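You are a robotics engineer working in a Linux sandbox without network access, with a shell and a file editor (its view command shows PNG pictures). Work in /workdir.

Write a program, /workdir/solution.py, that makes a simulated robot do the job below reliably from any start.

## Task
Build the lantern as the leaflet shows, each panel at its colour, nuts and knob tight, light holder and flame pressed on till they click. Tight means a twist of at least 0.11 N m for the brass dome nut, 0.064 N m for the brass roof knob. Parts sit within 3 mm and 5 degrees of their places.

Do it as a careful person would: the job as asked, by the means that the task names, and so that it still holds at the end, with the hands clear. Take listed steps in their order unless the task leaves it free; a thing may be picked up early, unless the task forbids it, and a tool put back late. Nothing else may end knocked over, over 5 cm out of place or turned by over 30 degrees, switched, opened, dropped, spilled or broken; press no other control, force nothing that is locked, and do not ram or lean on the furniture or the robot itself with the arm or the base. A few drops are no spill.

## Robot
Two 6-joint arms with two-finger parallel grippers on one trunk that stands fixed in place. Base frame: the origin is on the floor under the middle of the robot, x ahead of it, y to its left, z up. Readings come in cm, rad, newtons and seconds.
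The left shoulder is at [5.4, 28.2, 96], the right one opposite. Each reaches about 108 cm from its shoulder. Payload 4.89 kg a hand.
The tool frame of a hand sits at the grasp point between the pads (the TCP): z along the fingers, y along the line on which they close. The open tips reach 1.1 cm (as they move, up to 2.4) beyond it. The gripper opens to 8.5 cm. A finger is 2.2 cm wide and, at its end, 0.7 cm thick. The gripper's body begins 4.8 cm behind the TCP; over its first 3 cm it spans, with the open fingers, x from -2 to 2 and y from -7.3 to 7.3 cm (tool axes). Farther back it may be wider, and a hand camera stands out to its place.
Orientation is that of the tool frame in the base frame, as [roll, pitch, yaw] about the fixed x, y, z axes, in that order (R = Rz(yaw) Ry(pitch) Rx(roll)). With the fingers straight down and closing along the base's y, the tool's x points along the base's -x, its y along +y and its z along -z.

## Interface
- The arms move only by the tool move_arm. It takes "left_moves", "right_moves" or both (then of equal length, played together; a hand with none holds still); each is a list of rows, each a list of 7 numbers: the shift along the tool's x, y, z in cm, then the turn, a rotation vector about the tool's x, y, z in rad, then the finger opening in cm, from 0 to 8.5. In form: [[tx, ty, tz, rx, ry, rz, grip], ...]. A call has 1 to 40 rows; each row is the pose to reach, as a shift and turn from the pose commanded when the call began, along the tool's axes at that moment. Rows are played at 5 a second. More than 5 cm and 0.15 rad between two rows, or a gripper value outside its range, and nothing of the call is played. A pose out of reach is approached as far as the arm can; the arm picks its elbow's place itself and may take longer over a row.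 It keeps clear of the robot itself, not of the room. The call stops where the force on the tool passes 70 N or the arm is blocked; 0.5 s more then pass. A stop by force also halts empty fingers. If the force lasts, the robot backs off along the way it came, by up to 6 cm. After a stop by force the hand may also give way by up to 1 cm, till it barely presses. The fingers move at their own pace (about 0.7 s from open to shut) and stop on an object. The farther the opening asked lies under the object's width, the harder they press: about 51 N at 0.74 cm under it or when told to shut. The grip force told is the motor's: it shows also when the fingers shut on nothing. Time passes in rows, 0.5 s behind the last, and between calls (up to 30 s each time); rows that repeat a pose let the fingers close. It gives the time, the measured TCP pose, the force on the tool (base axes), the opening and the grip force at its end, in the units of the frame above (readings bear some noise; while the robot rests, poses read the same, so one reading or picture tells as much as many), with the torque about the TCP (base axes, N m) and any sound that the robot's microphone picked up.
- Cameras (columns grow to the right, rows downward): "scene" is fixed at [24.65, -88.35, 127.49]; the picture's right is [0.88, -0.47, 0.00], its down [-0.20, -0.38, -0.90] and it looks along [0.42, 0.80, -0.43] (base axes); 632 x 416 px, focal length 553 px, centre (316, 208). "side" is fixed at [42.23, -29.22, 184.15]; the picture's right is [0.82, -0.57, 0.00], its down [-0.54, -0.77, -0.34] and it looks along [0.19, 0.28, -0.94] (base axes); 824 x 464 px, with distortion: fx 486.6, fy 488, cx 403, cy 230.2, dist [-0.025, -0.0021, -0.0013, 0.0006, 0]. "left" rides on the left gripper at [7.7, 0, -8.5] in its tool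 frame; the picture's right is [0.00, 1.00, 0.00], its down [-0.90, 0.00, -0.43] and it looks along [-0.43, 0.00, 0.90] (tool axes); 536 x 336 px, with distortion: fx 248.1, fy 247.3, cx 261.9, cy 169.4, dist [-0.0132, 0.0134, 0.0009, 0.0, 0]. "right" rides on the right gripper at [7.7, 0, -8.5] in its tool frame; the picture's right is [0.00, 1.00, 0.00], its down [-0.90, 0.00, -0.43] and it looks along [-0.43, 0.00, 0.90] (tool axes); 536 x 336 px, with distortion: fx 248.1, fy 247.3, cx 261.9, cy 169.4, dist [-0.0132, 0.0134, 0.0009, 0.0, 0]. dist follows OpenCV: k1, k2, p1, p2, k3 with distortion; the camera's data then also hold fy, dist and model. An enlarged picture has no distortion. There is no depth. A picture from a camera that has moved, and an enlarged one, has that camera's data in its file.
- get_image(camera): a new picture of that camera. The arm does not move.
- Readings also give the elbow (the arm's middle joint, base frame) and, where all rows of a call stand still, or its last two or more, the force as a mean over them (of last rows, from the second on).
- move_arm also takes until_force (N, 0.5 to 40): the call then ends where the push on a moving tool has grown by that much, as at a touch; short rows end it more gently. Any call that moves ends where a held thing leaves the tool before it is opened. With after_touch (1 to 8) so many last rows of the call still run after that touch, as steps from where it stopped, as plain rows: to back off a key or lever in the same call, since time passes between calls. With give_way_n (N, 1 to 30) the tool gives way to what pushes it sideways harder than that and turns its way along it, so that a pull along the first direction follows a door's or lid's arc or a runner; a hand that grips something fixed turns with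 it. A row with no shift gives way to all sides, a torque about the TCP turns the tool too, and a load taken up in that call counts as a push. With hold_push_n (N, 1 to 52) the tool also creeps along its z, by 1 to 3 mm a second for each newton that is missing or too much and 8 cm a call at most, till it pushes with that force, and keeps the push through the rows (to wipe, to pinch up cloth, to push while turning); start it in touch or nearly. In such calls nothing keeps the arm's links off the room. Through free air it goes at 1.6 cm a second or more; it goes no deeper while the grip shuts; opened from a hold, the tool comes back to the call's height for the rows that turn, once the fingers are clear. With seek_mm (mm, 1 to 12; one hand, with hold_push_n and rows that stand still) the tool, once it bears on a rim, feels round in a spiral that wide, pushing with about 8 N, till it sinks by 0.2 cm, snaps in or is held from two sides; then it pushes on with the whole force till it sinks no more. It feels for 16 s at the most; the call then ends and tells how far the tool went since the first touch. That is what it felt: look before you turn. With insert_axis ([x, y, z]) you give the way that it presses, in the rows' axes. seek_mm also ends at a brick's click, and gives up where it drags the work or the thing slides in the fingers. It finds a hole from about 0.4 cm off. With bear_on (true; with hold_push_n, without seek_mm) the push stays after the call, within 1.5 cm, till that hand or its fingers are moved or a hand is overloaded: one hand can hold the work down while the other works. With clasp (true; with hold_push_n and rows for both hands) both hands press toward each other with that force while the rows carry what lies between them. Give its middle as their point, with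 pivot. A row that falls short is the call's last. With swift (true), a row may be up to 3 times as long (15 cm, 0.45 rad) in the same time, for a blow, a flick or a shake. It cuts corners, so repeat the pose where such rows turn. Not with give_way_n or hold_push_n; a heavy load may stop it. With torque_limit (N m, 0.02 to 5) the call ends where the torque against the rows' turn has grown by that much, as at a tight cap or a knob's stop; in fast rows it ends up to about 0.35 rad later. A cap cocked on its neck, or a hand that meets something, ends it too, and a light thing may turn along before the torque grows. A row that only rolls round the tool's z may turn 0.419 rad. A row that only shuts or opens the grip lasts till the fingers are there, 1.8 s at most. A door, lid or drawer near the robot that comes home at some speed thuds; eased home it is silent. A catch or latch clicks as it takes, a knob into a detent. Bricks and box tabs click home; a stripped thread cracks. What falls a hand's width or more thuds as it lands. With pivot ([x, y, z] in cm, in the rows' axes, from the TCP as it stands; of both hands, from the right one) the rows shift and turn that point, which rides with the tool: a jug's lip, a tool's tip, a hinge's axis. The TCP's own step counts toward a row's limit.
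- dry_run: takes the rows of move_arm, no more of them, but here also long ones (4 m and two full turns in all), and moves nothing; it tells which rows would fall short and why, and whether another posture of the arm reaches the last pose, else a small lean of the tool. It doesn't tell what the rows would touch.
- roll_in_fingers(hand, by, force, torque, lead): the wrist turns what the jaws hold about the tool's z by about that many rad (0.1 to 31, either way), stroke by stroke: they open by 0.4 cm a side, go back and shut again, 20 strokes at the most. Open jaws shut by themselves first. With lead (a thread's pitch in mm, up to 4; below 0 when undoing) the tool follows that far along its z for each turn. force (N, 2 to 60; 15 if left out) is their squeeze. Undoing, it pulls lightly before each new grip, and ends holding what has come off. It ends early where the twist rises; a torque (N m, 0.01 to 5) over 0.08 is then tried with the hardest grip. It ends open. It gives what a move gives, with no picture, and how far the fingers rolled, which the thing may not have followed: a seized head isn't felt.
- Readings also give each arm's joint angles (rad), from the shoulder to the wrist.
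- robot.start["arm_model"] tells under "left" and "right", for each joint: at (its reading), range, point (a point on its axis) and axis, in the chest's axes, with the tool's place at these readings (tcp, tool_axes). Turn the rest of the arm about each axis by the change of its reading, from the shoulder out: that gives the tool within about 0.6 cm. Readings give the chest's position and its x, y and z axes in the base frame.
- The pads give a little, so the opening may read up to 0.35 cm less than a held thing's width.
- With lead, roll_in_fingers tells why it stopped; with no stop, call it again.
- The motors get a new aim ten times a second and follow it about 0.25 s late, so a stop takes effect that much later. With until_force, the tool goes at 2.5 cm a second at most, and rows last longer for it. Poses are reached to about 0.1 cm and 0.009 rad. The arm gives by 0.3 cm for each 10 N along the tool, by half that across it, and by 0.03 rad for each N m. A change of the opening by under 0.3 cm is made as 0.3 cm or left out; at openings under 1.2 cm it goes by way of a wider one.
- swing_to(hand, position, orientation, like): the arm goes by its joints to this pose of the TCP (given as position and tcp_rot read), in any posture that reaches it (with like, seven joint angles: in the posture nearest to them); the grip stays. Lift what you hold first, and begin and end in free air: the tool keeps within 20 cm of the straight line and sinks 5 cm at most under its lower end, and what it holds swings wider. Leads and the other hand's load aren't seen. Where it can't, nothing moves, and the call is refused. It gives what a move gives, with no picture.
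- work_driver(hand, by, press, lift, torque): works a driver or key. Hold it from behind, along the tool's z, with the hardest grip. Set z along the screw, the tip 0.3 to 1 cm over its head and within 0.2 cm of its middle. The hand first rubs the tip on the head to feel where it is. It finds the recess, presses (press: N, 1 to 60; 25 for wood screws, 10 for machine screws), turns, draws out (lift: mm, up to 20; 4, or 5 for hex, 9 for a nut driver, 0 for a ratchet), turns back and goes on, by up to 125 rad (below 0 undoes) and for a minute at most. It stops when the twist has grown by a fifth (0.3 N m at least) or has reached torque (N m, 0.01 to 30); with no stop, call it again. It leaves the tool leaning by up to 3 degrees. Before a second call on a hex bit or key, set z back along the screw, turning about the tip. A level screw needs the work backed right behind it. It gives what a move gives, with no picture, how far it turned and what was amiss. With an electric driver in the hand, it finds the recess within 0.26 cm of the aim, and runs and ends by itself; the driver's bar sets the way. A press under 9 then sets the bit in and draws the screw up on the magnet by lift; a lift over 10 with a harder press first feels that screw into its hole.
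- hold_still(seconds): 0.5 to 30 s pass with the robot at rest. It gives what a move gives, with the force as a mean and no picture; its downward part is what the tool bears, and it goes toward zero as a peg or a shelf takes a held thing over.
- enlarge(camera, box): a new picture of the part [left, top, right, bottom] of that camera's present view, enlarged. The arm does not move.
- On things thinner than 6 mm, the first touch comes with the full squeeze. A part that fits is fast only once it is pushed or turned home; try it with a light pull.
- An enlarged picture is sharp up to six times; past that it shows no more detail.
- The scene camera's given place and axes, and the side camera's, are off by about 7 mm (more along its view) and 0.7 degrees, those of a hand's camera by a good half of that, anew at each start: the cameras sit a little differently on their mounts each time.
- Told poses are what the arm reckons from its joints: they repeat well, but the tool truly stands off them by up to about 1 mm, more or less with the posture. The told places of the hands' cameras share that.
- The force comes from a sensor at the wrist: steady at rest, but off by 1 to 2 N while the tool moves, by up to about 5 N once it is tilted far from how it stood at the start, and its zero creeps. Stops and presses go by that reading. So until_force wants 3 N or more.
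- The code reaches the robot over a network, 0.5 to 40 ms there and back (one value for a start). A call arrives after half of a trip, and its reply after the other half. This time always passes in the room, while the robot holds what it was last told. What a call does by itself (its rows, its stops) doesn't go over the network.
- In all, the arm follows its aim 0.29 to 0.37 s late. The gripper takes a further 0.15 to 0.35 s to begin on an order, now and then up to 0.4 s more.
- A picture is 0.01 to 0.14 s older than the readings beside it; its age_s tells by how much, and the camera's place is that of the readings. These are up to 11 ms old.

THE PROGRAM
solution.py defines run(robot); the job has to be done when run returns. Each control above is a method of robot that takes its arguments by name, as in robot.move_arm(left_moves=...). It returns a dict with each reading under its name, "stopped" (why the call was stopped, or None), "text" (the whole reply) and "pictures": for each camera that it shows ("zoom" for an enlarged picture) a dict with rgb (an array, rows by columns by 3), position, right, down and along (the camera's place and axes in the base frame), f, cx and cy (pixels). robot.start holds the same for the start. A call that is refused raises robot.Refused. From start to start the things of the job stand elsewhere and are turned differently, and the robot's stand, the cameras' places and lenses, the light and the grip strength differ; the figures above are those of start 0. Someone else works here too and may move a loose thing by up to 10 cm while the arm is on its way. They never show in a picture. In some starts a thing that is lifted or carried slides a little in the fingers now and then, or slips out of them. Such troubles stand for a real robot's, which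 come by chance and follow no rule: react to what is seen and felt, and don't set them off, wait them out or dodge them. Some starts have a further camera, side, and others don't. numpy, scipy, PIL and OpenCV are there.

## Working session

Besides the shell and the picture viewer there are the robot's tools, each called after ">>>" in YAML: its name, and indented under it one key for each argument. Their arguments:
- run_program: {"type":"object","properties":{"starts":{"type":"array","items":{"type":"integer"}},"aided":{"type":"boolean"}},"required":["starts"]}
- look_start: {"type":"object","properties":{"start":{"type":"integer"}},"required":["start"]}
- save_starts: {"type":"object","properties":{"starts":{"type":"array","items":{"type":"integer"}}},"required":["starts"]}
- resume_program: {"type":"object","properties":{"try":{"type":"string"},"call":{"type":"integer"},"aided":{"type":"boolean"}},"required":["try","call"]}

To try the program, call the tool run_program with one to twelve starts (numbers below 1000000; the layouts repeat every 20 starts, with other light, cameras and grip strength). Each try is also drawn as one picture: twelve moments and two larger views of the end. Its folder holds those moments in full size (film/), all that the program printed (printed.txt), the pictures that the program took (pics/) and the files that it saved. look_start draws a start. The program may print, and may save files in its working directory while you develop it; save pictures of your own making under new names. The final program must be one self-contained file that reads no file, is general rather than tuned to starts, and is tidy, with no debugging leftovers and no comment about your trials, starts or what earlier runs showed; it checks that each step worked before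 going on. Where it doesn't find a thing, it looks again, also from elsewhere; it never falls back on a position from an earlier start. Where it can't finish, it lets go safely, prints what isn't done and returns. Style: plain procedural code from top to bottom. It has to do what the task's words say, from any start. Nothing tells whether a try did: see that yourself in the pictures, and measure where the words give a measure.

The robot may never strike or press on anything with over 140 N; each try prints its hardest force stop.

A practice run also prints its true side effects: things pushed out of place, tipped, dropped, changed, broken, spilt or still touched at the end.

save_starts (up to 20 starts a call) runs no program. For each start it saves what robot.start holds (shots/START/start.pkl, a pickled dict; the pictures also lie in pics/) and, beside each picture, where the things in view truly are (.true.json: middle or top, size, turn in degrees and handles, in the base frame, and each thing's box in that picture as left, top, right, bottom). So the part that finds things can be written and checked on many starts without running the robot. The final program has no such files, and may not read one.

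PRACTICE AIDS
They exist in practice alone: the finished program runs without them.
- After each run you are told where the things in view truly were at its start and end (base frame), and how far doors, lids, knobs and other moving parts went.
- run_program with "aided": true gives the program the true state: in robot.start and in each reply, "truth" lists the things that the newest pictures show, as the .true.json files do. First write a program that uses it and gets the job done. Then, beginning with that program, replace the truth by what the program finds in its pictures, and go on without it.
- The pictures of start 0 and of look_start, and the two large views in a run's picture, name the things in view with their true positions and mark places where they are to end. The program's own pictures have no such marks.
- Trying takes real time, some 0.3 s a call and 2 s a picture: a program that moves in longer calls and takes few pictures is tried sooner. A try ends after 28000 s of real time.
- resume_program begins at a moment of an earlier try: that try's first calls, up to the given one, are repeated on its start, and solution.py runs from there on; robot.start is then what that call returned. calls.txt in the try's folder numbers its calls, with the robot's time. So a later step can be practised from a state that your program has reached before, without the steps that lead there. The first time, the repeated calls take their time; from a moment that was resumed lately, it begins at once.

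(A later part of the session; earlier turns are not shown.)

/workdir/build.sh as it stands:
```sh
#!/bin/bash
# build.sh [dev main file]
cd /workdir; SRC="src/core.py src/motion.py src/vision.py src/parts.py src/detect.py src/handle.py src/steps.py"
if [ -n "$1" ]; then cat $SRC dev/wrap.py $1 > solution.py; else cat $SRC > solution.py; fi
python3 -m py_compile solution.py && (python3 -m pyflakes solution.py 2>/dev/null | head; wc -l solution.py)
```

```bash
cd /workdir && cat src/steps.py
```

```text
# ---------------------------------------------------------------- the lantern

POST_TOP = BASE_FLOOR + POST_HEIGHT
FRAME_TOP = POST_TOP + 1.0
ROOF_FOOT = FRAME_TOP - 0.74


def on_base(z, xy=(0, 0, 0), yaw=0.0):
    return S['base'] @ frame(xy + z * UP, rz(yaw))


def post_place(a, z=BASE_FLOOR):
    """Pose of the post that is turned by a on the base, so that its grooves face its neighbours."""
    return on_base(z, rz(a) @ (-5, 5, 0), a)


def all_round(T, turns):
    return [T @ M for M in standing(turns)]


def record(kind, T):
    S['done'].append(kind)
    S['built'] += [apply(inv(S['base']) @ T, piece) for piece in pieces_of(kind)]


def sight(wanted):
    """Measures things on the lantern, given as (kind, expected pose, point to look at, radius), from opposite sides.

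    Returns their poses, with None for what is not there.
    """
    over = np.mean([point for _, _, point, _ in wanted], 0)
    ahead = bearing(over - S['shoulder', 'right'])
    views = []
    for yaw in sorted((ahead + 1.4, ahead - 1.7), key=lambda a: abs(wrap(a - bearing(-S['aim', 'right'][:3, 0])))):
        travel('right', above('right', raised(down(over, yaw), 6)), grip=None if S['held', 'right'] else 8.5)
        views.append([look('right', point, radius) for _, _, point, radius in wanted])
    found = []
    for (kind, T, _, _), pair in zip(wanted, zip(*views)):
        share, T = measure(kind, T, list(pair), FIRM if kind != 'post' else (0.3, 0.3, 0.15, 0.004, 0.004, 0.08))
        found.append(None if share < 0.33 else by_notches(T, pair) if kind == 'post' else T)
    return found


def sight_part(kind, T):
    if kind == 'post':
        return sight([(kind, T, apply(T, POST_HEIGHT * UP), 2.2)])[0]
    return sight([(kind, T, middle(kind, T), size_of(kind) + 0.6)])[0]


def needed(T, kind):
    if T is None:
        raise Trouble('the %s on the lantern is not to be seen' % kind)
    return T


def sight_posts(turns):
    return [needed(T, 'post') for T in sight([('post', T, apply(T, POST_HEIGHT * UP), 2.2) for T in map(post_place, turns)])]


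def sight_rods(corners):
    tops = [on_base(ROD_TOP, c) for c in corners]
    return [needed(T, 'rod')[:3, 3] for T in sight([('rod', T, T[:3, 3], 1.5) for T in tops])]


def landmark():
    """The part that shows best where the lantern stands, and its height."""
    return ('frame', POST_TOP) if 'frame' in S['done'] else ('base', 0.0)


def find_lantern():
    """Measures anew where the lantern stands. Returns how far it has moved."""
    (kind, z), before = landmark(), S['base']
    T = sight_part(kind, on_base(z))
    if T is None:
        T = locate('right', 'base')[0] @ frame(z * UP)
    S['base'] = frame(vec(*T[:2, 3], before[2, 3]), rz(bearing(T[:3, 0])))
    return max(norm(apply(S['base'], c) - apply(before, c)) for c in CORNERS)


def seems_unmoved():
    kind, z = landmark()
    share, T = measure(kind, on_base(z), [look('right', on_base(z)[:3, 3], 10)], FIRM)
    return share > 0.3 and norm((T - on_base(z))[:2, 3]) < 0.3


def is_there(kind, T, leeway=0.33):
    """Looks whether the part that last left the fingers sits at T."""
    P = None if S['last'] is None or S['held', 'right'] else sight_part(kind, T)
    if P is None:
        return False
    miss = middle(kind, P) - middle(kind, T)
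    square = kind not in ('post', 'frame', 'roof') or abs(wrap(bearing(P[:3, 0]) - bearing(T[:3, 0]))) < 0.3
    return square and norm(miss[:2]) < 0.45 and abs(miss[2]) < leeway and P[2, 2] > 0.997


def handiest(poses):
    """Of these tool poses, the one that leaves the hand and the wrist the most room."""
    tall = tall_things()
    poses = [G for G in poses if reachable('right', G)]
    if not poses:
        raise Trouble('the hand cannot get to the place on the lantern')
    return min(poses, key=lambda G: abs(posture('right', G)[2]) - 0.3 * posture('right', G)[0] - 3 * min(hand_room(G, tall), 2.5))


def hover(goals):
    """Brings the load to whichever of these poses suits the hand best. Returns the tool's pose."""
    H = check_hold('right')
    G = handiest([T @ inv(H) for T in goals])
    travel('right', raised(G, 1.0))
    if S['held', 'right'][0] != 'frame' and not seems_unmoved():
        if find_lantern() > 0.3:
            raise Trouble('the lantern has been moved')
        travel('right', raised(G, 1.0))
    G = G @ H @ inv(check_hold('right'))
    go('right', raised(G, 0.5))
    lower('right', 0.5)
    return G


def ring(radius, count):
    return [radius * level(2 * np.pi * k / count) for k in range(count)]


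AROUND = [np.zeros(3)] + ring(0.16, 6) + ring(0.3, 10)


def enter(G, depth, offsets=AROUND):
    """Lowers the load from G by depth. Where it lands on a rim, it tries again a little to the side."""
    for offset in offsets:
        settle('right', frame(offset) @ G)
        if lower('right', S['aim', 'right'][2, 3] - G[2, 3] + depth, 3.0, 0.12) < 0.2:
            return
        go('right', frame(offset) @ G)
    raise Trouble('the %s does not go in' % S['held', 'right'][0])


def seat(T, inward=0.0):
    """Lowers the load until it rests, which should be at the height of T. If it stops short, it is wiggled."""
    kind, H = S['held', 'right']

    def left():
        return (tcp('right') @ H)[2, 3] - T[2, 3]

    if left() > 2.0:
        lower('right', left() - 1.5, 8.0, 0.45)
    towards = inward * unit((S['base'][:3, 3] - tcp('right')[:3, 3]) * (1, 1, 0) + 1e-9)
    for twist in (0.0, 0.04, -0.08, 0.04):
        play('right', [shifted(S['aim', 'right'], np.r_[towards + 0.1 * UP, 0, 0, twist * (kind == 'post')])] * 2)
        lower('right', left() + 0.6, 5.0, 0.15)
        if left() < 0.25:
            break
    if not -0.6 < left() < 1.3:
        raise Trouble('the %s does not go down to its place' % kind)


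def leave(kind, T):
    let_go('right')
    if not is_there(kind, T):
        raise Trouble('the %s does not sit at its place' % kind)


def press(T, width, pushes):
    """Presses on the point T with the fingertips, harder and harder, till it clicks. Returns how far above T they end."""
    G = handiest([T @ tips_at((0, 0, 0), a, 0, width) @ frame((0, 0 if width else 0.35, 0)) for a in SIDES.values()])
    travel('right', raised(G, 2.0), grip=width)
    settle('right', raised(G, 2.0))
    high = lower('right', S['aim', 'right'][2, 3] - G[2, 3] + 0.6, 5.0, 0.15) - 0.6
    for push in pushes:
        if high > -0.4 and not S['clicked']:
            yielding = frame(0.015 * force('right') * (1, 1, 0)) @ S['aim', 'right']
            play('right', [yielding] * 10, hold_push_n=push)
    high = tcp('right')[2, 3] - G[2, 3]
    ease('right')
    go('right', raised(S['aim', 'right'], 2.0))
    return high


def click_home(kind, T, top, width):
    if not -0.4 < press(raised(T, top), width, (12, 22, 32, 42, 52)) < (0.4 if S['clicked'] else 0.1):
        raise Trouble('the %s does not click home' % kind)
    record(kind, T)


def put_holder():
    if not is_there('holder', on_base(BASE_FLOOR + 0.1)):
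        find_lantern()
        fetch('holder')
        S['clicked'] = False
        enter(hover(all_round(on_base(2.8), 24)), 0.75)
        lower('right', 0.8, 4.0, 0.15)
        let_go('right')
    click_home('holder', on_base(BASE_FLOOR), 1.38, 3.5)


def draw_near():
    """Slides the lantern, by the holder, as far as it takes for the right hand to reach over all four rods."""
    tops = [down(on_base(ROD_TOP + 12.5, c)[:3, 3]) for c in CORNERS]
    way = next((d for d in np.arange(0, 9, 0.5) if all(posture('right', frame((-d, 0, 0)) @ T)[0] > 0.7 for T in tops)), 9)
    if way > 0.5:
        width, height = GRIPS['holder']
        G = handiest([on_base(BASE_FLOOR) @ tips_at(height * UP, a, 0, width) for a in SIDES.values()])
        travel('right', raised(G, 2.0), grip=width + 1.2)
        if lower('right', 2.0) > 0.3:
            raise Trouble('something is in the way of the fingers at the holder')
        set_fingers('right', 0.0)
        go('right', frame((-way, 0, 0)) @ S['aim', 'right'], step=0.4)
        S['base'] = frame((-way, 0, 0)) @ S['base']
        set_fingers('right', width + 1.2)
        find_lantern()


def put_light():
    if not is_there('light', on_base(2.3)):
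        T = flatten(needed(sight_part('holder', on_base(BASE_FLOOR)), 'holder'))
        fetch('light')
        enter(hover(all_round(raised(T, 1.8), 24)), 0.95)
        lower('right', 0.9, 4.0, 0.15)
        leave('light', on_base(2.3))
    record('light', on_base(2.3))


def put_flame():
    T = flatten(needed(sight_part('light', on_base(2.3)), 'light'))
    if not is_there('flame', on_base(4.78)):
        fetch('flame')
        S['clicked'] = False
        enter(hover(all_round(raised(T, 3.45), 24)), 0.85)
        lower('right', 0.7, 4.0, 0.15)
        let_go('right')
    click_home('flame', frame(vec(*T[:2, 3], on_base(4.68)[2, 3]), S['base'][:3, :3]), 2.6, 0.0)


def put_post(a):
    if not is_there('post', post_place(a)):
        T = post_place(a)
        T[:3, 3] = sight_rods([rz(a) @ (-5, 5, 0)])[0] + 0.4 * UP
        fetch('post', [T])
        enter(hover([T]), 1.2)
        seat(post_place(a), 0.05)
        leave('post', post_place(a))
    record('post', post_place(a))


def put_panel(colour):
    a = SIDES[colour]
    place = on_base(BASE_FLOOR, 5 * level(a), a)
    if S['last'] is None or S['held', 'right'] or norm((S['last'] - place)[:2, 3]) > 0.5:
        posts = sight_posts((a - QUARTER, a + np.pi))
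        ends = apply(posts[0], (0.85, 0, POST_HEIGHT)), apply(posts[1], (0, -0.85, POST_HEIGHT))
        T = frame((ends[0] + ends[1]) / 2 + 0.4 * UP, rz(bearing(ends[0] - ends[1]) - QUARTER))
        hand_over(colour, T)
        offsets = [(0, 0, 0), (0.07, 0, 0), (-0.07, 0, 0), (0, 0.12, 0), (0, -0.12, 0), (0.14, 0, 0), (-0.14, 0, 0)]
        enter(hover([T]), 1.2, offsets @ T[:3, :3].T)
        seat(place)
        let_go('right')
    S['clicked'] = False
    if abs(press(raised(place, PANEL_HEIGHT), 0.0, (10,))) > 0.33:
        S['last'] = None
        raise Trouble('the %s panel does not sit at its place' % colour)
    record(colour, place)


def square_posts():
    """Turns back any post that the panels have twisted, holding it by the strip of its top that is outside them."""
    for _ in range(3):
        find_lantern()
        posts = zip(SIDES.values(), sight_posts(SIDES.values()))
        twisted = [(a, T) for a, T in posts if abs(wrap(bearing(T[:3, 0]) - bearing(post_place(a)[:3, 0]))) > 0.045]
        if not twisted:
            return
        for a, T in twisted:
            square = frame(T[:3, 3], post_place(a)[:3, :3])
            G = handiest([square @ tips_at((*xy, POST_HEIGHT - 1.0), yaw + b, 0, 2.2)
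                          for xy, yaw in (((0, 1.55), QUARTER), ((-1.55, 0), 0)) for b in (0, np.pi)])
            travel('right', raised(G, 3.5), grip=3.0)
            settle('right', raised(G, 3.5))
            if lower('right', 3.5) < 0.3:
                set_fingers('right', 2.0)
                set_fingers('right', 3.0)


def put_frame():
    if not is_there('frame', on_base(POST_TOP)):
        tops = np.array(sight_rods(CORNERS))
        arms = (tops - tops.mean(0)) @ (1, 1j, 0) / (np.array(CORNERS) @ (1, 1j, 0))
        goals = all_round(frame(tops.mean(0) + 0.4 * UP, rz(np.angle(arms.mean()))), 4)
        fetch('frame', goals)
        enter(hover(goals), 1.2)
        seat(on_base(POST_TOP))
        leave('frame', on_base(POST_TOP))
    record('frame', on_base(POST_TOP))


def screw_on(kind, T, top, torque):
    """Sets a nut or knob on the thread that ends at top, and turns it down to T until it is tight."""
    if is_there(kind, raised(T, 0.25), 0.5):
        width, height = GRIPS[kind]
        G = handiest(all_round(frame(vec(*top[:2], T[2, 3])) @ tips_at((height + 0.25) * UP, 0, 0, width), 12))
        travel('right', raised(G, 2.5), grip=width + 1.2)
        lower('right', 2.5)
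    else:
        S['last'] = None
        fetch(kind)
        settle('right', hover(all_round(frame(top + 0.4 * UP), 12)))
        lower('right', 1.6, 3.0, 0.1)
        part_with('right')
    for _ in range(4):
        reply = note(S['robot'].roll_in_fingers(hand='right', by=31, force=15, torque=torque, lead=0.8))
        S['aim', 'right'], S['grip', 'right'] = tcp('right'), opening('right')
        if reply['stopped']:
            break
    if 'torque asked for' not in (reply['stopped'] or '') or not is_there(kind, T):
        raise Trouble('the %s does not go tight' % kind)
    record(kind, T)


def put_nut(corner):
    screw_on('nut', on_base(FRAME_TOP, corner), sight_rods([corner])[0], 0.16)


def put_roof():
    if not is_there('roof', on_base(ROOF_FOOT)):
        goals = all_round(raised(flatten(needed(sight_part('frame', on_base(POST_TOP)), 'frame')), 1.4), 4)
        fetch('roof', goals)
        enter(hover(goals), 0.95)
        seat(on_base(ROOF_FOOT))
        leave('roof', on_base(ROOF_FOOT))
    record('roof', on_base(ROOF_FOOT))


def put_knob():
    T = flatten(needed(sight_part('roof', on_base(ROOF_FOOT)), 'roof'))
    screw_on('knob', on_base(ROOF_FOOT + 3.96), T[:3, 3] + 4.85 * UP, 0.1)


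# ---------------------------------------------------------------- the job

def back_off():
    """Takes the hands out of the way; each opens unless it carries something."""
    for hand in ('right', 'left'):
        if not S['held', hand] and S['grip', hand] < opening(hand) + 0.1:
            set_fingers(hand, min(8.5, opening(hand) + 1.2))
        rise(hand)
    park('left')


def persist(step, *arguments):
    """Does a step. When it goes wrong, the hands back off, the lantern is measured anew and the step begins again."""
    S['last'], trouble = None, None
    for _ in range(6):
        try:
            if trouble:
                back_off()
                if 'leaflet' in S:
                    find_lantern()
            return step(*arguments)
        except (Trouble, S['robot'].Refused) as error:
            trouble = str(error)
    raise Trouble(trouble)


def get_bearings():
    park('left')
    S['base'] = calibrate('right', 'base')
    S['leaflet'] = S['base'][:3, 3] + (14.5, 0, 0)
    park('right')
    calibrate('left', 'post')
    park('left')


def stand_clear():
    """Puts down whatever a hand still holds, and takes both hands away from the lantern."""
    for hand in ('left', 'right'):
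        if S['held', hand]:
            set_down(hand)
        park(hand)


JOB = [('finding the base', get_bearings), ('light holder', put_holder), ('drawing the base near', draw_near),
       ('tea light', put_light), ('flame', put_flame),
       *[('post', put_post, a) for a in (-QUARTER, np.pi, 0.0, QUARTER)],
       *[(colour + ' panel', put_panel, colour) for colour in ('green', 'pink', 'yellow', 'blue')],
       ('squaring the posts', square_posts), ('top frame', put_frame),
       *[('nut', put_nut, CORNERS[k]) for k in (0, 3, 1, 2)], ('roof', put_roof), ('knob', put_knob)]


def run(robot):
    begin(robot)
    S.update(built=[], done=[], roof=[], pins=[])
    for number, (_, step, *arguments) in enumerate(JOB):
        try:
            persist(step, *arguments)
        except Trouble as trouble:
            print('Stopped: %s. Not done: %s.' % (trouble, ', '.join(name for name, *_ in JOB[number:])))
            break
    else:
        print('The lantern is built.')
    try:
        persist(stand_clear)
    except Trouble as trouble:
        print('The hands could not be taken away: %s.' % trouble)
```

```bash
cd /workdir && cat smoke.py dev/wrap.py dev/m3.py dev/clear.py dev/lib.py
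```

```text
"""runs solution.py on a mock robot to catch plain programming errors; smoke.py [trouble rate] [seeds]"""
import sys,os,pickle,random,inspect,numpy as np,io,contextlib
from scipy.spatial.transform import Rotation
rate=float(sys.argv[1]) if len(sys.argv)>1 else 0; seeds=int(sys.argv[2]) if len(sys.argv)>2 else 1
src=open('/workdir/solution.py').read(); os.makedirs('/tmp/smoke',exist_ok=True); os.chdir('/tmp/smoke')
hit=set()
def tracer(fr,ev,arg):
    if fr.f_code.co_filename!='solution.py' or fr.f_code.co_name in FAST: return None
    def loc(fr,ev,arg):
        hit.add(fr.f_lineno); return loc
    return loc
FAST={'vec','norm','unit','wrap','rot','rotvec','rz','frame','inv','apply','bearing','level','posture','<genexpr>','<lambda>','reachable','hand_room','down','middle','corners_of','pieces_of','tips_at','tip_reach','sample','raised','shifted'}
def callers(): 
    f=sys._getframe(); out=[]
    while f: out.append(f); f=f.f_back
    return out
for seed in range(seeds):
    rnd=random.Random(seed); G={}; exec(compile(src,'solution.py','exec'),G); S=G['S']
    frame,apply,rz,vec=G['frame'],G['apply'],G['rz'],G['vec']
    start=pickle.load(open('/workdir/shots/0/start.pkl','rb')); B=vec(74+8*(seed%2),-12,74)
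    start['truth']=[dict(name='lantern base',centre=[*B[:2],81.9],yaw=-90,tilt=0,foot_top_z=[74,89.7])]
    class Fake:
        class Refused(Exception): pass
        def __init__(s):
            s.start=start; s.T={h:frame(start[h+'_position'],Rotation.from_euler('xyz',start[h+'_tcp_rot']).as_matrix()) for h in('left','right')}
            s.w={'left':8.5,'right':8.5}; s.hold={'left':0,'right':0}; s.t=0
        def rep(s,stopped=None,text=''):
            s.t+=1; r={'time':s.t,'stopped':stopped,'text':text,'pictures':{}}
            for h,T in s.T.items():
                r.update({h+'_position':list(T[:3,3]),h+'_tcp_rot':list(Rotation.from_matrix(T[:3,:3]).as_euler('xyz')),h+'_gripper_width':s.w[h],h+'_force':[0,0,0],h+'_gripper_force':0,h+'_wrist_torque':[0,0,0]})
            return r
        def move_arm(s,**k):
            stop=None; fs=callers(); names=[f.f_code.co_name for f in fs]
            for h in('left','right'):
                rows=k.get(h+'_moves')
                if not rows: continue
                assert 1<=len(rows)<=40 and all(type(x) is float for r in rows for x in r),rows
                prev=np.zeros(7)
                for r in np.array(rows):
                    assert np.linalg.norm(r[:3]-prev[:3])<=5 and (Rotation.from_rotvec(r[3:6]).inv()*Rotation.from_rotvec(prev[3:6])).magnitude()<=.1501 and 0<=r[6]<=8.5,(r,prev); prev=r
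                r=np.array(rows[-1])
                if 'until_force' in k and 'lower' in names:
                    up=fs[names.index('lower')+1]; n=up.f_code.co_name
                    if n in('set_down','press') or n=='seat' and 'twist' in up.f_locals or rnd.random()<rate*3:
                        stop='touch'; r[:3]*=max(0,1-.6/max(np.linalg.norm(r[:3]),.6))
                s.T[h]=s.T[h]@frame(r[:3],G['rot'](r[3:6]))
                if 'close_on' in names and fs[names.index('close_on')].f_locals['hand']==h: s.hold[h]=G['GRIPS'][fs[names.index('close_on')].f_locals['kind']][0]
                if r[6]>s.hold[h]+.1: s.hold[h]=0
                if s.hold[h] and S['held',h] and rnd.random()<rate: s.hold[h]=0; stop='the held thing left the tool'
                s.w[h]=max(r[6],s.hold[h])
            return s.rep(stop,'heard: snap' if k.get('hold_push_n',0)>20 else '')
        def roll_in_fingers(s,**k):
            s.hold['right']=0; s.w['right']=2.6
            return s.rep(None if rnd.random()<.4 else 'the twist at the wrist rose to the torque asked for')
        def hold_still(s,**k): return s.rep()
        def enlarge(s,camera,box):
            assert 0<=box[0]<box[2]<=536 and 0<=box[1]<box[3]<=336,box
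            r=s.rep(); E=s.T[camera]@S['mount',camera]
            r['pictures']['zoom']=dict(rgb=np.full((84,134,3),120,'u1'),position=E[:3,3],right=E[:3,0],down=E[:3,1],along=E[:3,2],f=62,cx=67,cy=42); return r
    def fit(model,place,spread,views,reaches=None,x=None):
        for v in views:
            T=place(np.zeros(len(spread)),v); G['outline'](v,model[0][1],model[0][2],T)
        return np.zeros(len(spread)),(.9 if rnd.random()>rate else .1)
    AT={'base':(0,0),'holder':(-6,-16),'light':(-5,-25),'flame':(0,-32),'post':(-10,25),'frame':(7,-21),'roof':(7,-36),'nut':(-11,-21),'knob':(-6,-40),'green':(-12,41),'pink':(-5,41),'yellow':(2,41),'blue':(8,41)}
    def detect(view,kind,centre,radius):
        p=B+(*AT[kind],0 if kind=='base' else .6)
        if kind=='post' and rnd.random()<.4: p=p+(0,12,0)
        return [(.8,G['rests_at'](kind,p)[0])] if rnd.random()>rate else []
    def match(view,kind,rests,half): return [(.8,rests[0])]
    def agreement(kind,T,views):
        fs=callers(); want=next(f for f in fs if f.f_code.co_name=='examine').f_locals['kind']
        return .7*(kind==want)+rnd.random()*.1+.07*(T[2,2]>.5)*(1 if kind in('flame','knob','nut') else 3)
    for n,f in dict(fit=fit,detect=detect,match=match,agreement=agreement).items():
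        G[{'fit':'_fit','detect':'_detect','agreement':'_agree'}.get(n,n) if '_fit' in G else n]=f
    if '_fit' in G: G['cv2'].imwrite=lambda *a:0
    sys.settrace(tracer)
    try: G['run'](Fake())
    finally: sys.settrace(None)
    if '_fit' in G and 'Traceback' in open('log.txt').read(): print(open('log.txt').read()[-900:])
L=src.split('\n'); a=next(i for i,l in enumerate(L) if 'getting about' in l); b=next((i for i,l in enumerate(L) if 'dev instrumentation' in l),len(L))
import dis,types
lines=set()
def walk(c):
    if c.co_name not in FAST and c.co_name!='<module>': lines.update(l for _,_,l in c.co_lines() if l and l!=c.co_firstlineno)
    if c.co_name not in FAST:
        for k in c.co_consts:
            if isinstance(k,types.CodeType): walk(k)
walk(compile(src,'solution.py','exec'))
for i in sorted(lines-hit):
    if a<i<=b and 'raise Trouble' not in L[i-1]: print('not run',i,L[i-1].strip()[:90])


# ==== dev instrumentation
import pickle, traceback, time, re, base64, zlib
import sys
LAST=[]; LOG=[]; CALLS=[0]; KEEP=[]
np.set_printoptions(suppress=True,linewidth=220,precision=2)
def L(*a): LOG.append('%4d %6.1f '%(CALLS[0],S.get('now',{}).get('time',0))+' '.join(str(x) for x in a))
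class Spy:
    def __init__(s,r): s.r=r; s.start=r.start; s.Refused=r.Refused; s.truth={}
    def __getattr__(s,n):
        f=getattr(s.r,n)
        def g(**k):
            CALLS[0]+=1; rep=f(**k)
            if 'truth' in rep: s.last=rep['truth']
            if n not in('enlarge',):
                opt={a:b for a,b in k.items() if not a.endswith('_moves')}
                h='left' if 'left_moves' in k or k.get('hand')=='left' else 'right'
                if 'time' in rep: S['now']=rep
                extra=[l for l in rep['text'].split('\n') if not re.match(r'(left|right)(_| joints allow)|time|chest|camera|picture',l) and l.strip()]
                if opt or extra or rep.get('stopped'):
                    L('  ',n[:4],h[0],opt,np.array(rep.get(h+'_position',0)),'F',np.array(rep.get(h+'_force',0)).round(1),'w',rep.get(h+'_gripper_width'),'|',re.sub(r' \(\w+ hand\): the force on the tool changed.*?tool got',' TOUCH',' '.join(extra))[:400])
            return rep
        return g
def _overlay(view,model,T):
    im=np.ascontiguousarray(view['rgb'].clip(0,255).astype('u1'))
    hands=[apply(inv(T),c) for c in view.get('fingers',[])]
    for name,pieces,covers in model:
        P,N=outline(view,pieces,covers+hands,T,7)
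        for u in to_pixels(view,apply(T,P)): cv2.circle(im,(int(round(u[0]*16)),int(round(u[1]*16))),12,(0,255,255),-1,cv2.LINE_AA,4)
    return im
_fit=fit; NF=[0]
def fit(model,place,spread,views,*a,**k):
    x,share=_fit(model,place,spread,views,*a,**k); NF[0]+=1
    kind=next((n for n,m in MODELS.items() if m[0][1] is model[0][1]),'x')
    LAST[:]=['#%d %s n%d sh %.2f'%(NF[0],kind,len(views),share)]
    if sys._getframe(1).f_code.co_name not in('measure',): L('  fit',LAST[0],np.round(x,2).tolist())
    cv2.imwrite('f%03d_%s.jpg'%(NF[0],kind),np.hstack([_overlay(v,model,place(x,v))[:330] for v in views[-3:]])[:,:,::-1])
    return x,share
def _pose(T): return '%s yaw %.1f tilt %.1f'%(T[:3,3],np.degrees(bearing(T[:3,0])),np.degrees(np.arccos(np.clip(T[2,2],-1,1))))
def _near(kind,T):
    l=[t for t in getattr(S['robot'],'last',[]) if isinstance(t,dict) and {'light':'tea light'}.get(kind,kind) in t['name']] if 'last' in S['robot'].__dict__ else []
    if not l: return ''
    m=middle(kind,T); t=min(l,key=lambda t:norm(vec(*t['centre'])-m))
    return 'TRUE %s z%s y%s t%s'%(t['centre'][:2],t['foot_top_z'][0],t['yaw'],t.get('tilt',''))
_measure=measure
def measure(kind,*a,**k):
    share,T=_measure(kind,*a,**k); L('  meas',LAST[0],_pose(T),_near(kind,T)); return share,T
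_agree=agreement
def agreement(*a):
    r=_agree(*a); LOG[-1]+=' ag %.2f'%r; return r
_detect=detect
def detect(view,kind,*a,**k):
    r=_detect(view,kind,*a,**k)
    if sys._getframe(2).f_code.co_name!='survey' and sys._getframe(1).f_code.co_name!='survey': L('  detect',kind,' '.join('%.2f(%.0f,%.0f)%s'%(s,*middle(kind,T)[:2],'L'*int(T[2,2]<.5)) for s,T in r[:5]))
    return r
def _traced(n):
    f=globals()[n]
    def g(*a,**k):
        L(n,*[x for x in a if isinstance(x,(str,int))])
        try: r=f(*a,**k)
        except Trouble as e: L('!!',n,e); raise
        if isinstance(r,np.ndarray) and r.shape==(4,4): L('  ->',n,_pose(r))
        elif isinstance(r,(bool,np.bool_,float)): L('  ->',n,round(float(r),2))
        return r
    globals()[n]=g
for _n in list(globals()):
    if _n.startswith('put_') or _n in('calibrate','take','set_down','square_posts','press','free_place','check_hold','find_lantern','hand_over','draw_near','hover','enter','seat','screw_on','locate','is_there','seems_unmoved','back_off','get_bearings'): _traced(_n)
_play=play; RES=[]
def play(hand,poses,**o):
    a=S['aim',hand]; r=_play(hand,poses,**o); n=tcp(hand)
    RES.append('%4d %s n%-2d move %s err mm %s rot mrad %s F %s w %.2f %.0fN %s'%(CALLS[0],hand[0],len(poses),poses[-1][:3,3]-a[:3,3],10*(n[:3,3]-poses[-1][:3,3]),(1000*rotvec(n[:3,:3]@poses[-1][:3,:3].T)).round(),force(hand).round(1),opening(hand),S['now'][hand+'_gripper_force'],o or ''))
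    return r
def checkpoint(name):
    L('CHECKPOINT',name)
    pickle.dump({k:v for k,v in S.items() if k not in('robot','now')}|{'calls':CALLS[0]},open('ck_%s.pkl'%name,'wb'))
def restore(robot,blob):
    S.clear(); S.update(pickle.loads(zlib.decompress(base64.b64decode(blob)))); CALLS[0]=S.pop('calls'); S['robot']=robot; S['now']=robot.start
def run(robot):
    t0=time.time()
    try: main(Spy(robot))
    except Exception as e:
        L(traceback.format_exc()); print('FAILED',traceback.format_exc()[-200:])
    print('calls',CALLS[0],'cpu %.0f'%time.process_time(),'real %.0f'%(time.time()-t0))
    open('res.txt','w').write('\n'.join(RES)+'\n')
    open('log.txt','w').write('\n'.join(LOG)+'\n')

NAMES='prep holder near light flame post0 post1 post2 post3 green pink yellow blue square frame nut0 nut1 nut2 nut3 roof knob'.split()
def job(first,last='knob'):
    for name,(_,step,*a) in list(zip(NAMES,JOB))[NAMES.index(first):NAMES.index(last)+1]:
        try: persist(globals()[step.__name__],*a)
        except Trouble as e:
            print('GAVE UP',name,e); L('GAVE UP',name,e)
            if name not in('flame','light','nut0','nut1','nut2','nut3','green','pink','yellow','blue','square'): break
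            try: persist(stand_clear)
            except Trouble: break
        checkpoint(name)
    persist(stand_clear)
def main(robot):
    begin(robot); S.update(built=[], done=[], roof=[], pins=[])
    job('prep')

def tr(name):
    return next(({k:t[k] for k in('centre','yaw','tilt','foot_top_z')} for t in S['robot'].last if name in t['name']),None)
def quick_start(robot):
    begin(robot); S.update(built=[], done=[], roof=[], pins=[]); robot.last=robot.start['truth']
    b=tr('base'); S['base']=frame(vec(*b['centre'][:2],TABLE),rz(np.radians(b['yaw']+90))); S['leaflet']=S['base'][:3,3]+(14.5,0,0)
    posts=[t for t in robot.last if 'post' in t['name']]
    park('right'); calibrate('left','post')
    for k,t in enumerate(posts):
        T=frame(vec(*t['centre'][:2],TRAY),rz(wrap(np.radians(t['yaw']),QUARTER))); G=T@tips_at(9*UP,0,0,2.2)
        S['pins'].append(apply(T,box(.4,.4,(0,0))))
        try:
            travel('left',G,grip=4.0); close_on('left','post',T,G)
            travel('left',frame(S['base'][:3,3]+(19,46-5*k,.5))@inv(T)@G); lower('left',1.0); let_go('left')
        except Trouble as e: L('!!',e)
    return b
import json,glob,os,pickle,sys
from scipy.optimize import least_squares
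for _f in os.environ.get('PARTS','core motion vision parts detect').split():
    exec(open(f'/workdir/src/{_f}.py').read())
np.set_printoptions(suppress=True,linewidth=180,precision=3)
for c in ('left','right','scene','side'): S['fix',c]=np.eye(4); S['grey',c]=np.float32([4.9,-.04,.01])
exec(open('/workdir/dev/picmap.py').read())
def load(run,n,cam):
    f=picfile(run,n) if run>'006' else glob.glob(f'/workdir/runs/{run}*/pics/{n:03d}_*.png')[0]
    p=json.load(open(f[:-4]+'.json')); p['rgb']=cv2.imread(f)[:,:,::-1].copy()
    return as_view(cam,p)
def draw(view,model,T,up=1):
    im=np.ascontiguousarray(cv2.resize(view['rgb'],None,fx=up,fy=up,interpolation=cv2.INTER_CUBIC).clip(0,255).astype('u1'))
    hands=[apply(inv(T),c) for c in view.get('fingers',[])]
    for name,pieces,covers in model:
        P,N=outline(view,pieces,covers+hands,T)
        for u in (to_pixels(view,apply(T,P))+.5)*up-.5:
            cv2.circle(im,(int(round(u[0]*16)),int(round(u[1]*16))),10,(0,255,255),-1,cv2.LINE_AA,4)
    return im
def sheet(ims,out='/tmp/a.png',cols=3):
    H=max(i.shape[0] for i in ims);W=max(i.shape[1] for i in ims)
    M=np.zeros((H*((len(ims)+cols-1)//cols),W*cols,3),'u1')
    for k,i in enumerate(ims): M[k//cols*H:k//cols*H+i.shape[0],k%cols*W:k%cols*W+i.shape[1]]=i
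    cv2.imwrite(out,M[:,:,::-1])
def geofit(build,g0,views,place,gs,reaches=(.25,.15,.1,.06,.05)):
    """joint fit of geometry and pose: build(g)->model, place(g,view)->T"""
    g=np.array(g0,float); g0=g.copy()
    for reach in reaches:
        obs=[]
        for v in views:
            T=place(g,v)
            for k,(name,pieces,covers) in enumerate(build(g)):
                P,N=outline(v,pieces,covers,T)
                if len(P)<3: continue
                q=apply(T,P);uv=to_pixels(v,q);sc=v['f']/np.median(q[:,2])
                o,s=edge_offsets(v,name,uv,N,max(3,reach*sc)); m=s>0.04
                obs.append((v,k,(uv+N*o[:,None])[m],sc))
        def res(g):
            M=build(g); out=[]
            for v,k,e,sc in obs:
                T=place(g,v); d=[]
                for p in M[k][1]:
                    uv=to_pixels(v,apply(T,p)); pg=uv[hull(uv)]; ed=np.roll(pg,-1,0)-pg
                    n=np.c_[ed[:,1],-ed[:,0]]/(np.linalg.norm(ed,axis=1)[:,None]+1e-9)
                    d.append((e@n.T-(pg*n).sum(1)).max(1))
                out.append(np.min(d,0)/sc/0.02)
            return np.concatenate(out+[(g-g0)/gs])
        r=least_squares(res,g,loss='cauchy',f_scale=max(.5,reach/.1),diff_step=None,max_nfev=15); g=r.x
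    print('inl',np.mean(np.abs(r.fun)<1.25).round(2),'med',(np.median(np.abs(r.fun))*.2).round(3),'mm')
    return g
def views(run,s):
    V=pickle.load(open(glob.glob(f'/workdir/runs/{run}_start{s}/views.pkl')[0],'rb'))
    for k,l in V.items():
        if k!='truth':
            for v in l: v['rgb']=v['rgb'].astype('f4')
    if 'survey' in V: S['grey','right']=table_grey(V['survey']); S['grey','left']=table_grey(V['lsurvey'])
    return V
def true(V,n,k=None):
    l=[frame([*t['centre'][:2],t['foot_top_z'][0]],rz(np.radians(t['yaw']+90))) for t in V['truth'] if n in t['name']]
    return l if k is None else l[k]
def ck(run,name='prep'):
    S.update(pickle.load(open(glob.glob(f'/workdir/runs/{run}*/ck_{name}.pkl')[0],'rb')))
def lv(run,n,cam='right',w=8.5):
    v=load(run,n,cam); v['tool']=v['told']@inv(S['mount',cam])
    v['fingers']=[apply(inv(eye(v))@v['tool'],p) for p in finger_shapes(w)]; return v
def crop(im,c,r,out=400):
    return cv2.warpAffine(im,np.array([[out/2/r,0,out/2-c[0]*out/2/r],[0,out/2/r,out/2-c[1]*out/2/r]]),(out,out),flags=cv2.INTER_CUBIC)
```

```bash
cd /workdir && grep -h "!!" runs/015_start*/log.txt | sed 's/^ *[0-9]* *[0-9.]* //' | sort | uniq -c | sort -rn | awk '$3!~/^put_/' | head -40; echo; grep -h " ag " runs/015_start*/log.txt | awk '{k=$5; for(i=1;i<=NF;i++){if($i=="sh")s=$(i+1); if($i=="ag")a=$(i+1)}; q=s+a; if(q>0.85) printf "%s %.1f\n",k,q}' | sort | uniq -c | awk '{printf "%s:%s x%s  ",$2,$3,$1} END{print ""}'; nproc; cat lg.py resume.py
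```

```text
      7 !! check_hold the post does not sit in the fingers as it should
      6 !! take the post lies where the hand cannot take it
      6 !! set_down the post does not sit in the fingers as it should
      5 !! take the fingers did not close on the roof
      5 !! press the load slipped out of the fingers
      5 !! locate the yellow is not to be found
      5 !! locate the green is not to be found
      5 !! locate the blue is not to be found
      5 !! hand_over the yellow is not to be found
      5 !! hand_over the green is not to be found
      5 !! hand_over the blue is not to be found
      3 !! screw_on the knob is not to be found
      2 !! take the frame slipped out of the fingers
      2 !! set_down the knob slipped out of the fingers
      2 !! screw_on the lantern has been moved
      2 !! screw_on the knob slipped out of the fingers
      2 !! screw_on the knob does not go tight
      2 !! locate the base is not to be found
      2 !! hover the lantern has been moved
      2 !! find_lantern the base is not to be found
      2 !! enter the yellow does not go in
      2 !! enter the flame does not go in
      1 !! take the roof slipped out of the fingers
      1 !! take the nut is no longer where it was seen
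      1 !! take the light is no longer where it was seen
      1 !! take the flame slipped out of the fingers
      1 !! take the fingers did not close on the flame
      1 !! take something is in the way of the fingers at the flame
      1 !! set_down the post slipped out of the fingers
      1 !! seat the post slipped out of the fingers
      1 !! seat the post does not go down to its place
      1 !! screw_on the nut is no longer where it was seen
      1 !! hover the post does not sit in the fingers as it should
      1 !! hand_over the yellow slipped out of the fingers
      1 !! hand_over the blue slipped out of the fingers
      1 !! free_place the post slipped out of the fingers
      1 !! free_place the knob slipped out of the fingers
      1 !! enter the frame does not go in

base:1.3 x2  base:1.4 x3  blue:1.3 x1  blue:1.4 x2  blue:1.5 x2  flame:0.9 x7  flame:1.0 x1  flame:1.1 x2  flame:1.2 x3  flame:1.3 x3  flame:1.5 x3  flame:1.6 x3  flame:1.7 x5  frame:1.3 x1  frame:1.5 x2  frame:1.6 x4  green:1.4 x2  green:1.5 x2  green:1.6 x1  holder:1.5 x1  holder:1.6 x4  holder:1.7 x3  knob:0.9 x3  knob:1.0 x4  knob:1.1 x1  knob:1.4 x1  knob:1.5 x3  knob:1.6 x7  light:1.7 x2  light:1.8 x7  nut:0.9 x5  nut:1.0 x6  nut:1.1 x33  nut:1.2 x10  nut:1.3 x22  nut:1.4 x3  nut:1.5 x1  pink:1.2 x1  pink:1.4 x2  pink:1.5 x1  pink:1.7 x1  post:1.3 x1  post:1.4 x5  post:1.5 x17  post:1.6 x21  post:1.7 x4  roof:1.1 x4  roof:1.2 x2  roof:1.5 x4  yellow:1.5 x3  yellow:1.6 x2  
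2
"""lg.py RUN [from to] [pattern]: condensed log"""
import sys,glob,re
for d in sorted(glob.glob('/workdir/runs/'+sys.argv[1]+'*'),key=lambda d:int(d.split('start')[-1])):
    if '_' in sys.argv[1] and not d.endswith(sys.argv[1]): continue
    try: L=open(d+'/log.txt').read().split('\n')
    except: continue
    if len(sys.argv)>3:
        for l in L:
            m=re.match(r' *(\d+) +[\d.]+ ',l)
            if m and int(sys.argv[2])<=int(m[1])<=int(sys.argv[3]) and (re.search(sys.argv[4],l) if len(sys.argv)>4 else not re.search(r' fit #|check_hold (right|left)$| (hover|sight|enter|seat|seems_unmoved|press|find_lantern)$| is_there \w+$',l)):
                l=re.sub(r' +',' ',l).replace("{'until_force': ",'{u').replace('stopped in row ','s').replace('[ ','[').replace(' ]',']')
                print(l[:230])
    else:
        ck=[l for l in L if 'CHECKPOINT' in l]
        print(d.split('/')[-1],'last:',re.sub(' +',' ',ck[-1]) if ck else None)
        seen=set()
        for l in L:
            if '!!' in l or 'Error' in l or 'GAVE' in l:
                k=(l.split()[0],l.split('!!')[-1].split(' ',2)[-1])
                if k not in seen: seen.add(k); print('    ',re.sub(' +',' ',l)[:150])
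"""resume.py RUN_startK checkpoint 'python code' -> builds solution.py that restores the checkpoint; prints the call number"""
import sys,glob,zlib,base64,pickle,subprocess
d=glob.glob('/workdir/runs/'+sys.argv[1]+'*')[0]
raw=open(f'{d}/ck_{sys.argv[2]}.pkl','rb').read(); S=pickle.loads(raw)
for h in('left','right'):
    v=S['lens',h]; S['lens',h]={k:(x[:,:,:1].astype('u1')*0 if k=='rgb' else x) for k,x in v.items()}
blob=base64.b64encode(zlib.compress(pickle.dumps(S))).decode()
open('/tmp/resume_main.py','w').write(open('/workdir/dev/m3.py').read()+"\n\ndef main(robot):\n    restore(robot,'%s')\n"%blob+''.join('    '+l+'\n' for l in sys.argv[3].split('\n')))
subprocess.run(['/workdir/build.sh','/tmp/resume_main.py']); print('try',d.split('/')[-1],'call',S['calls'])
```

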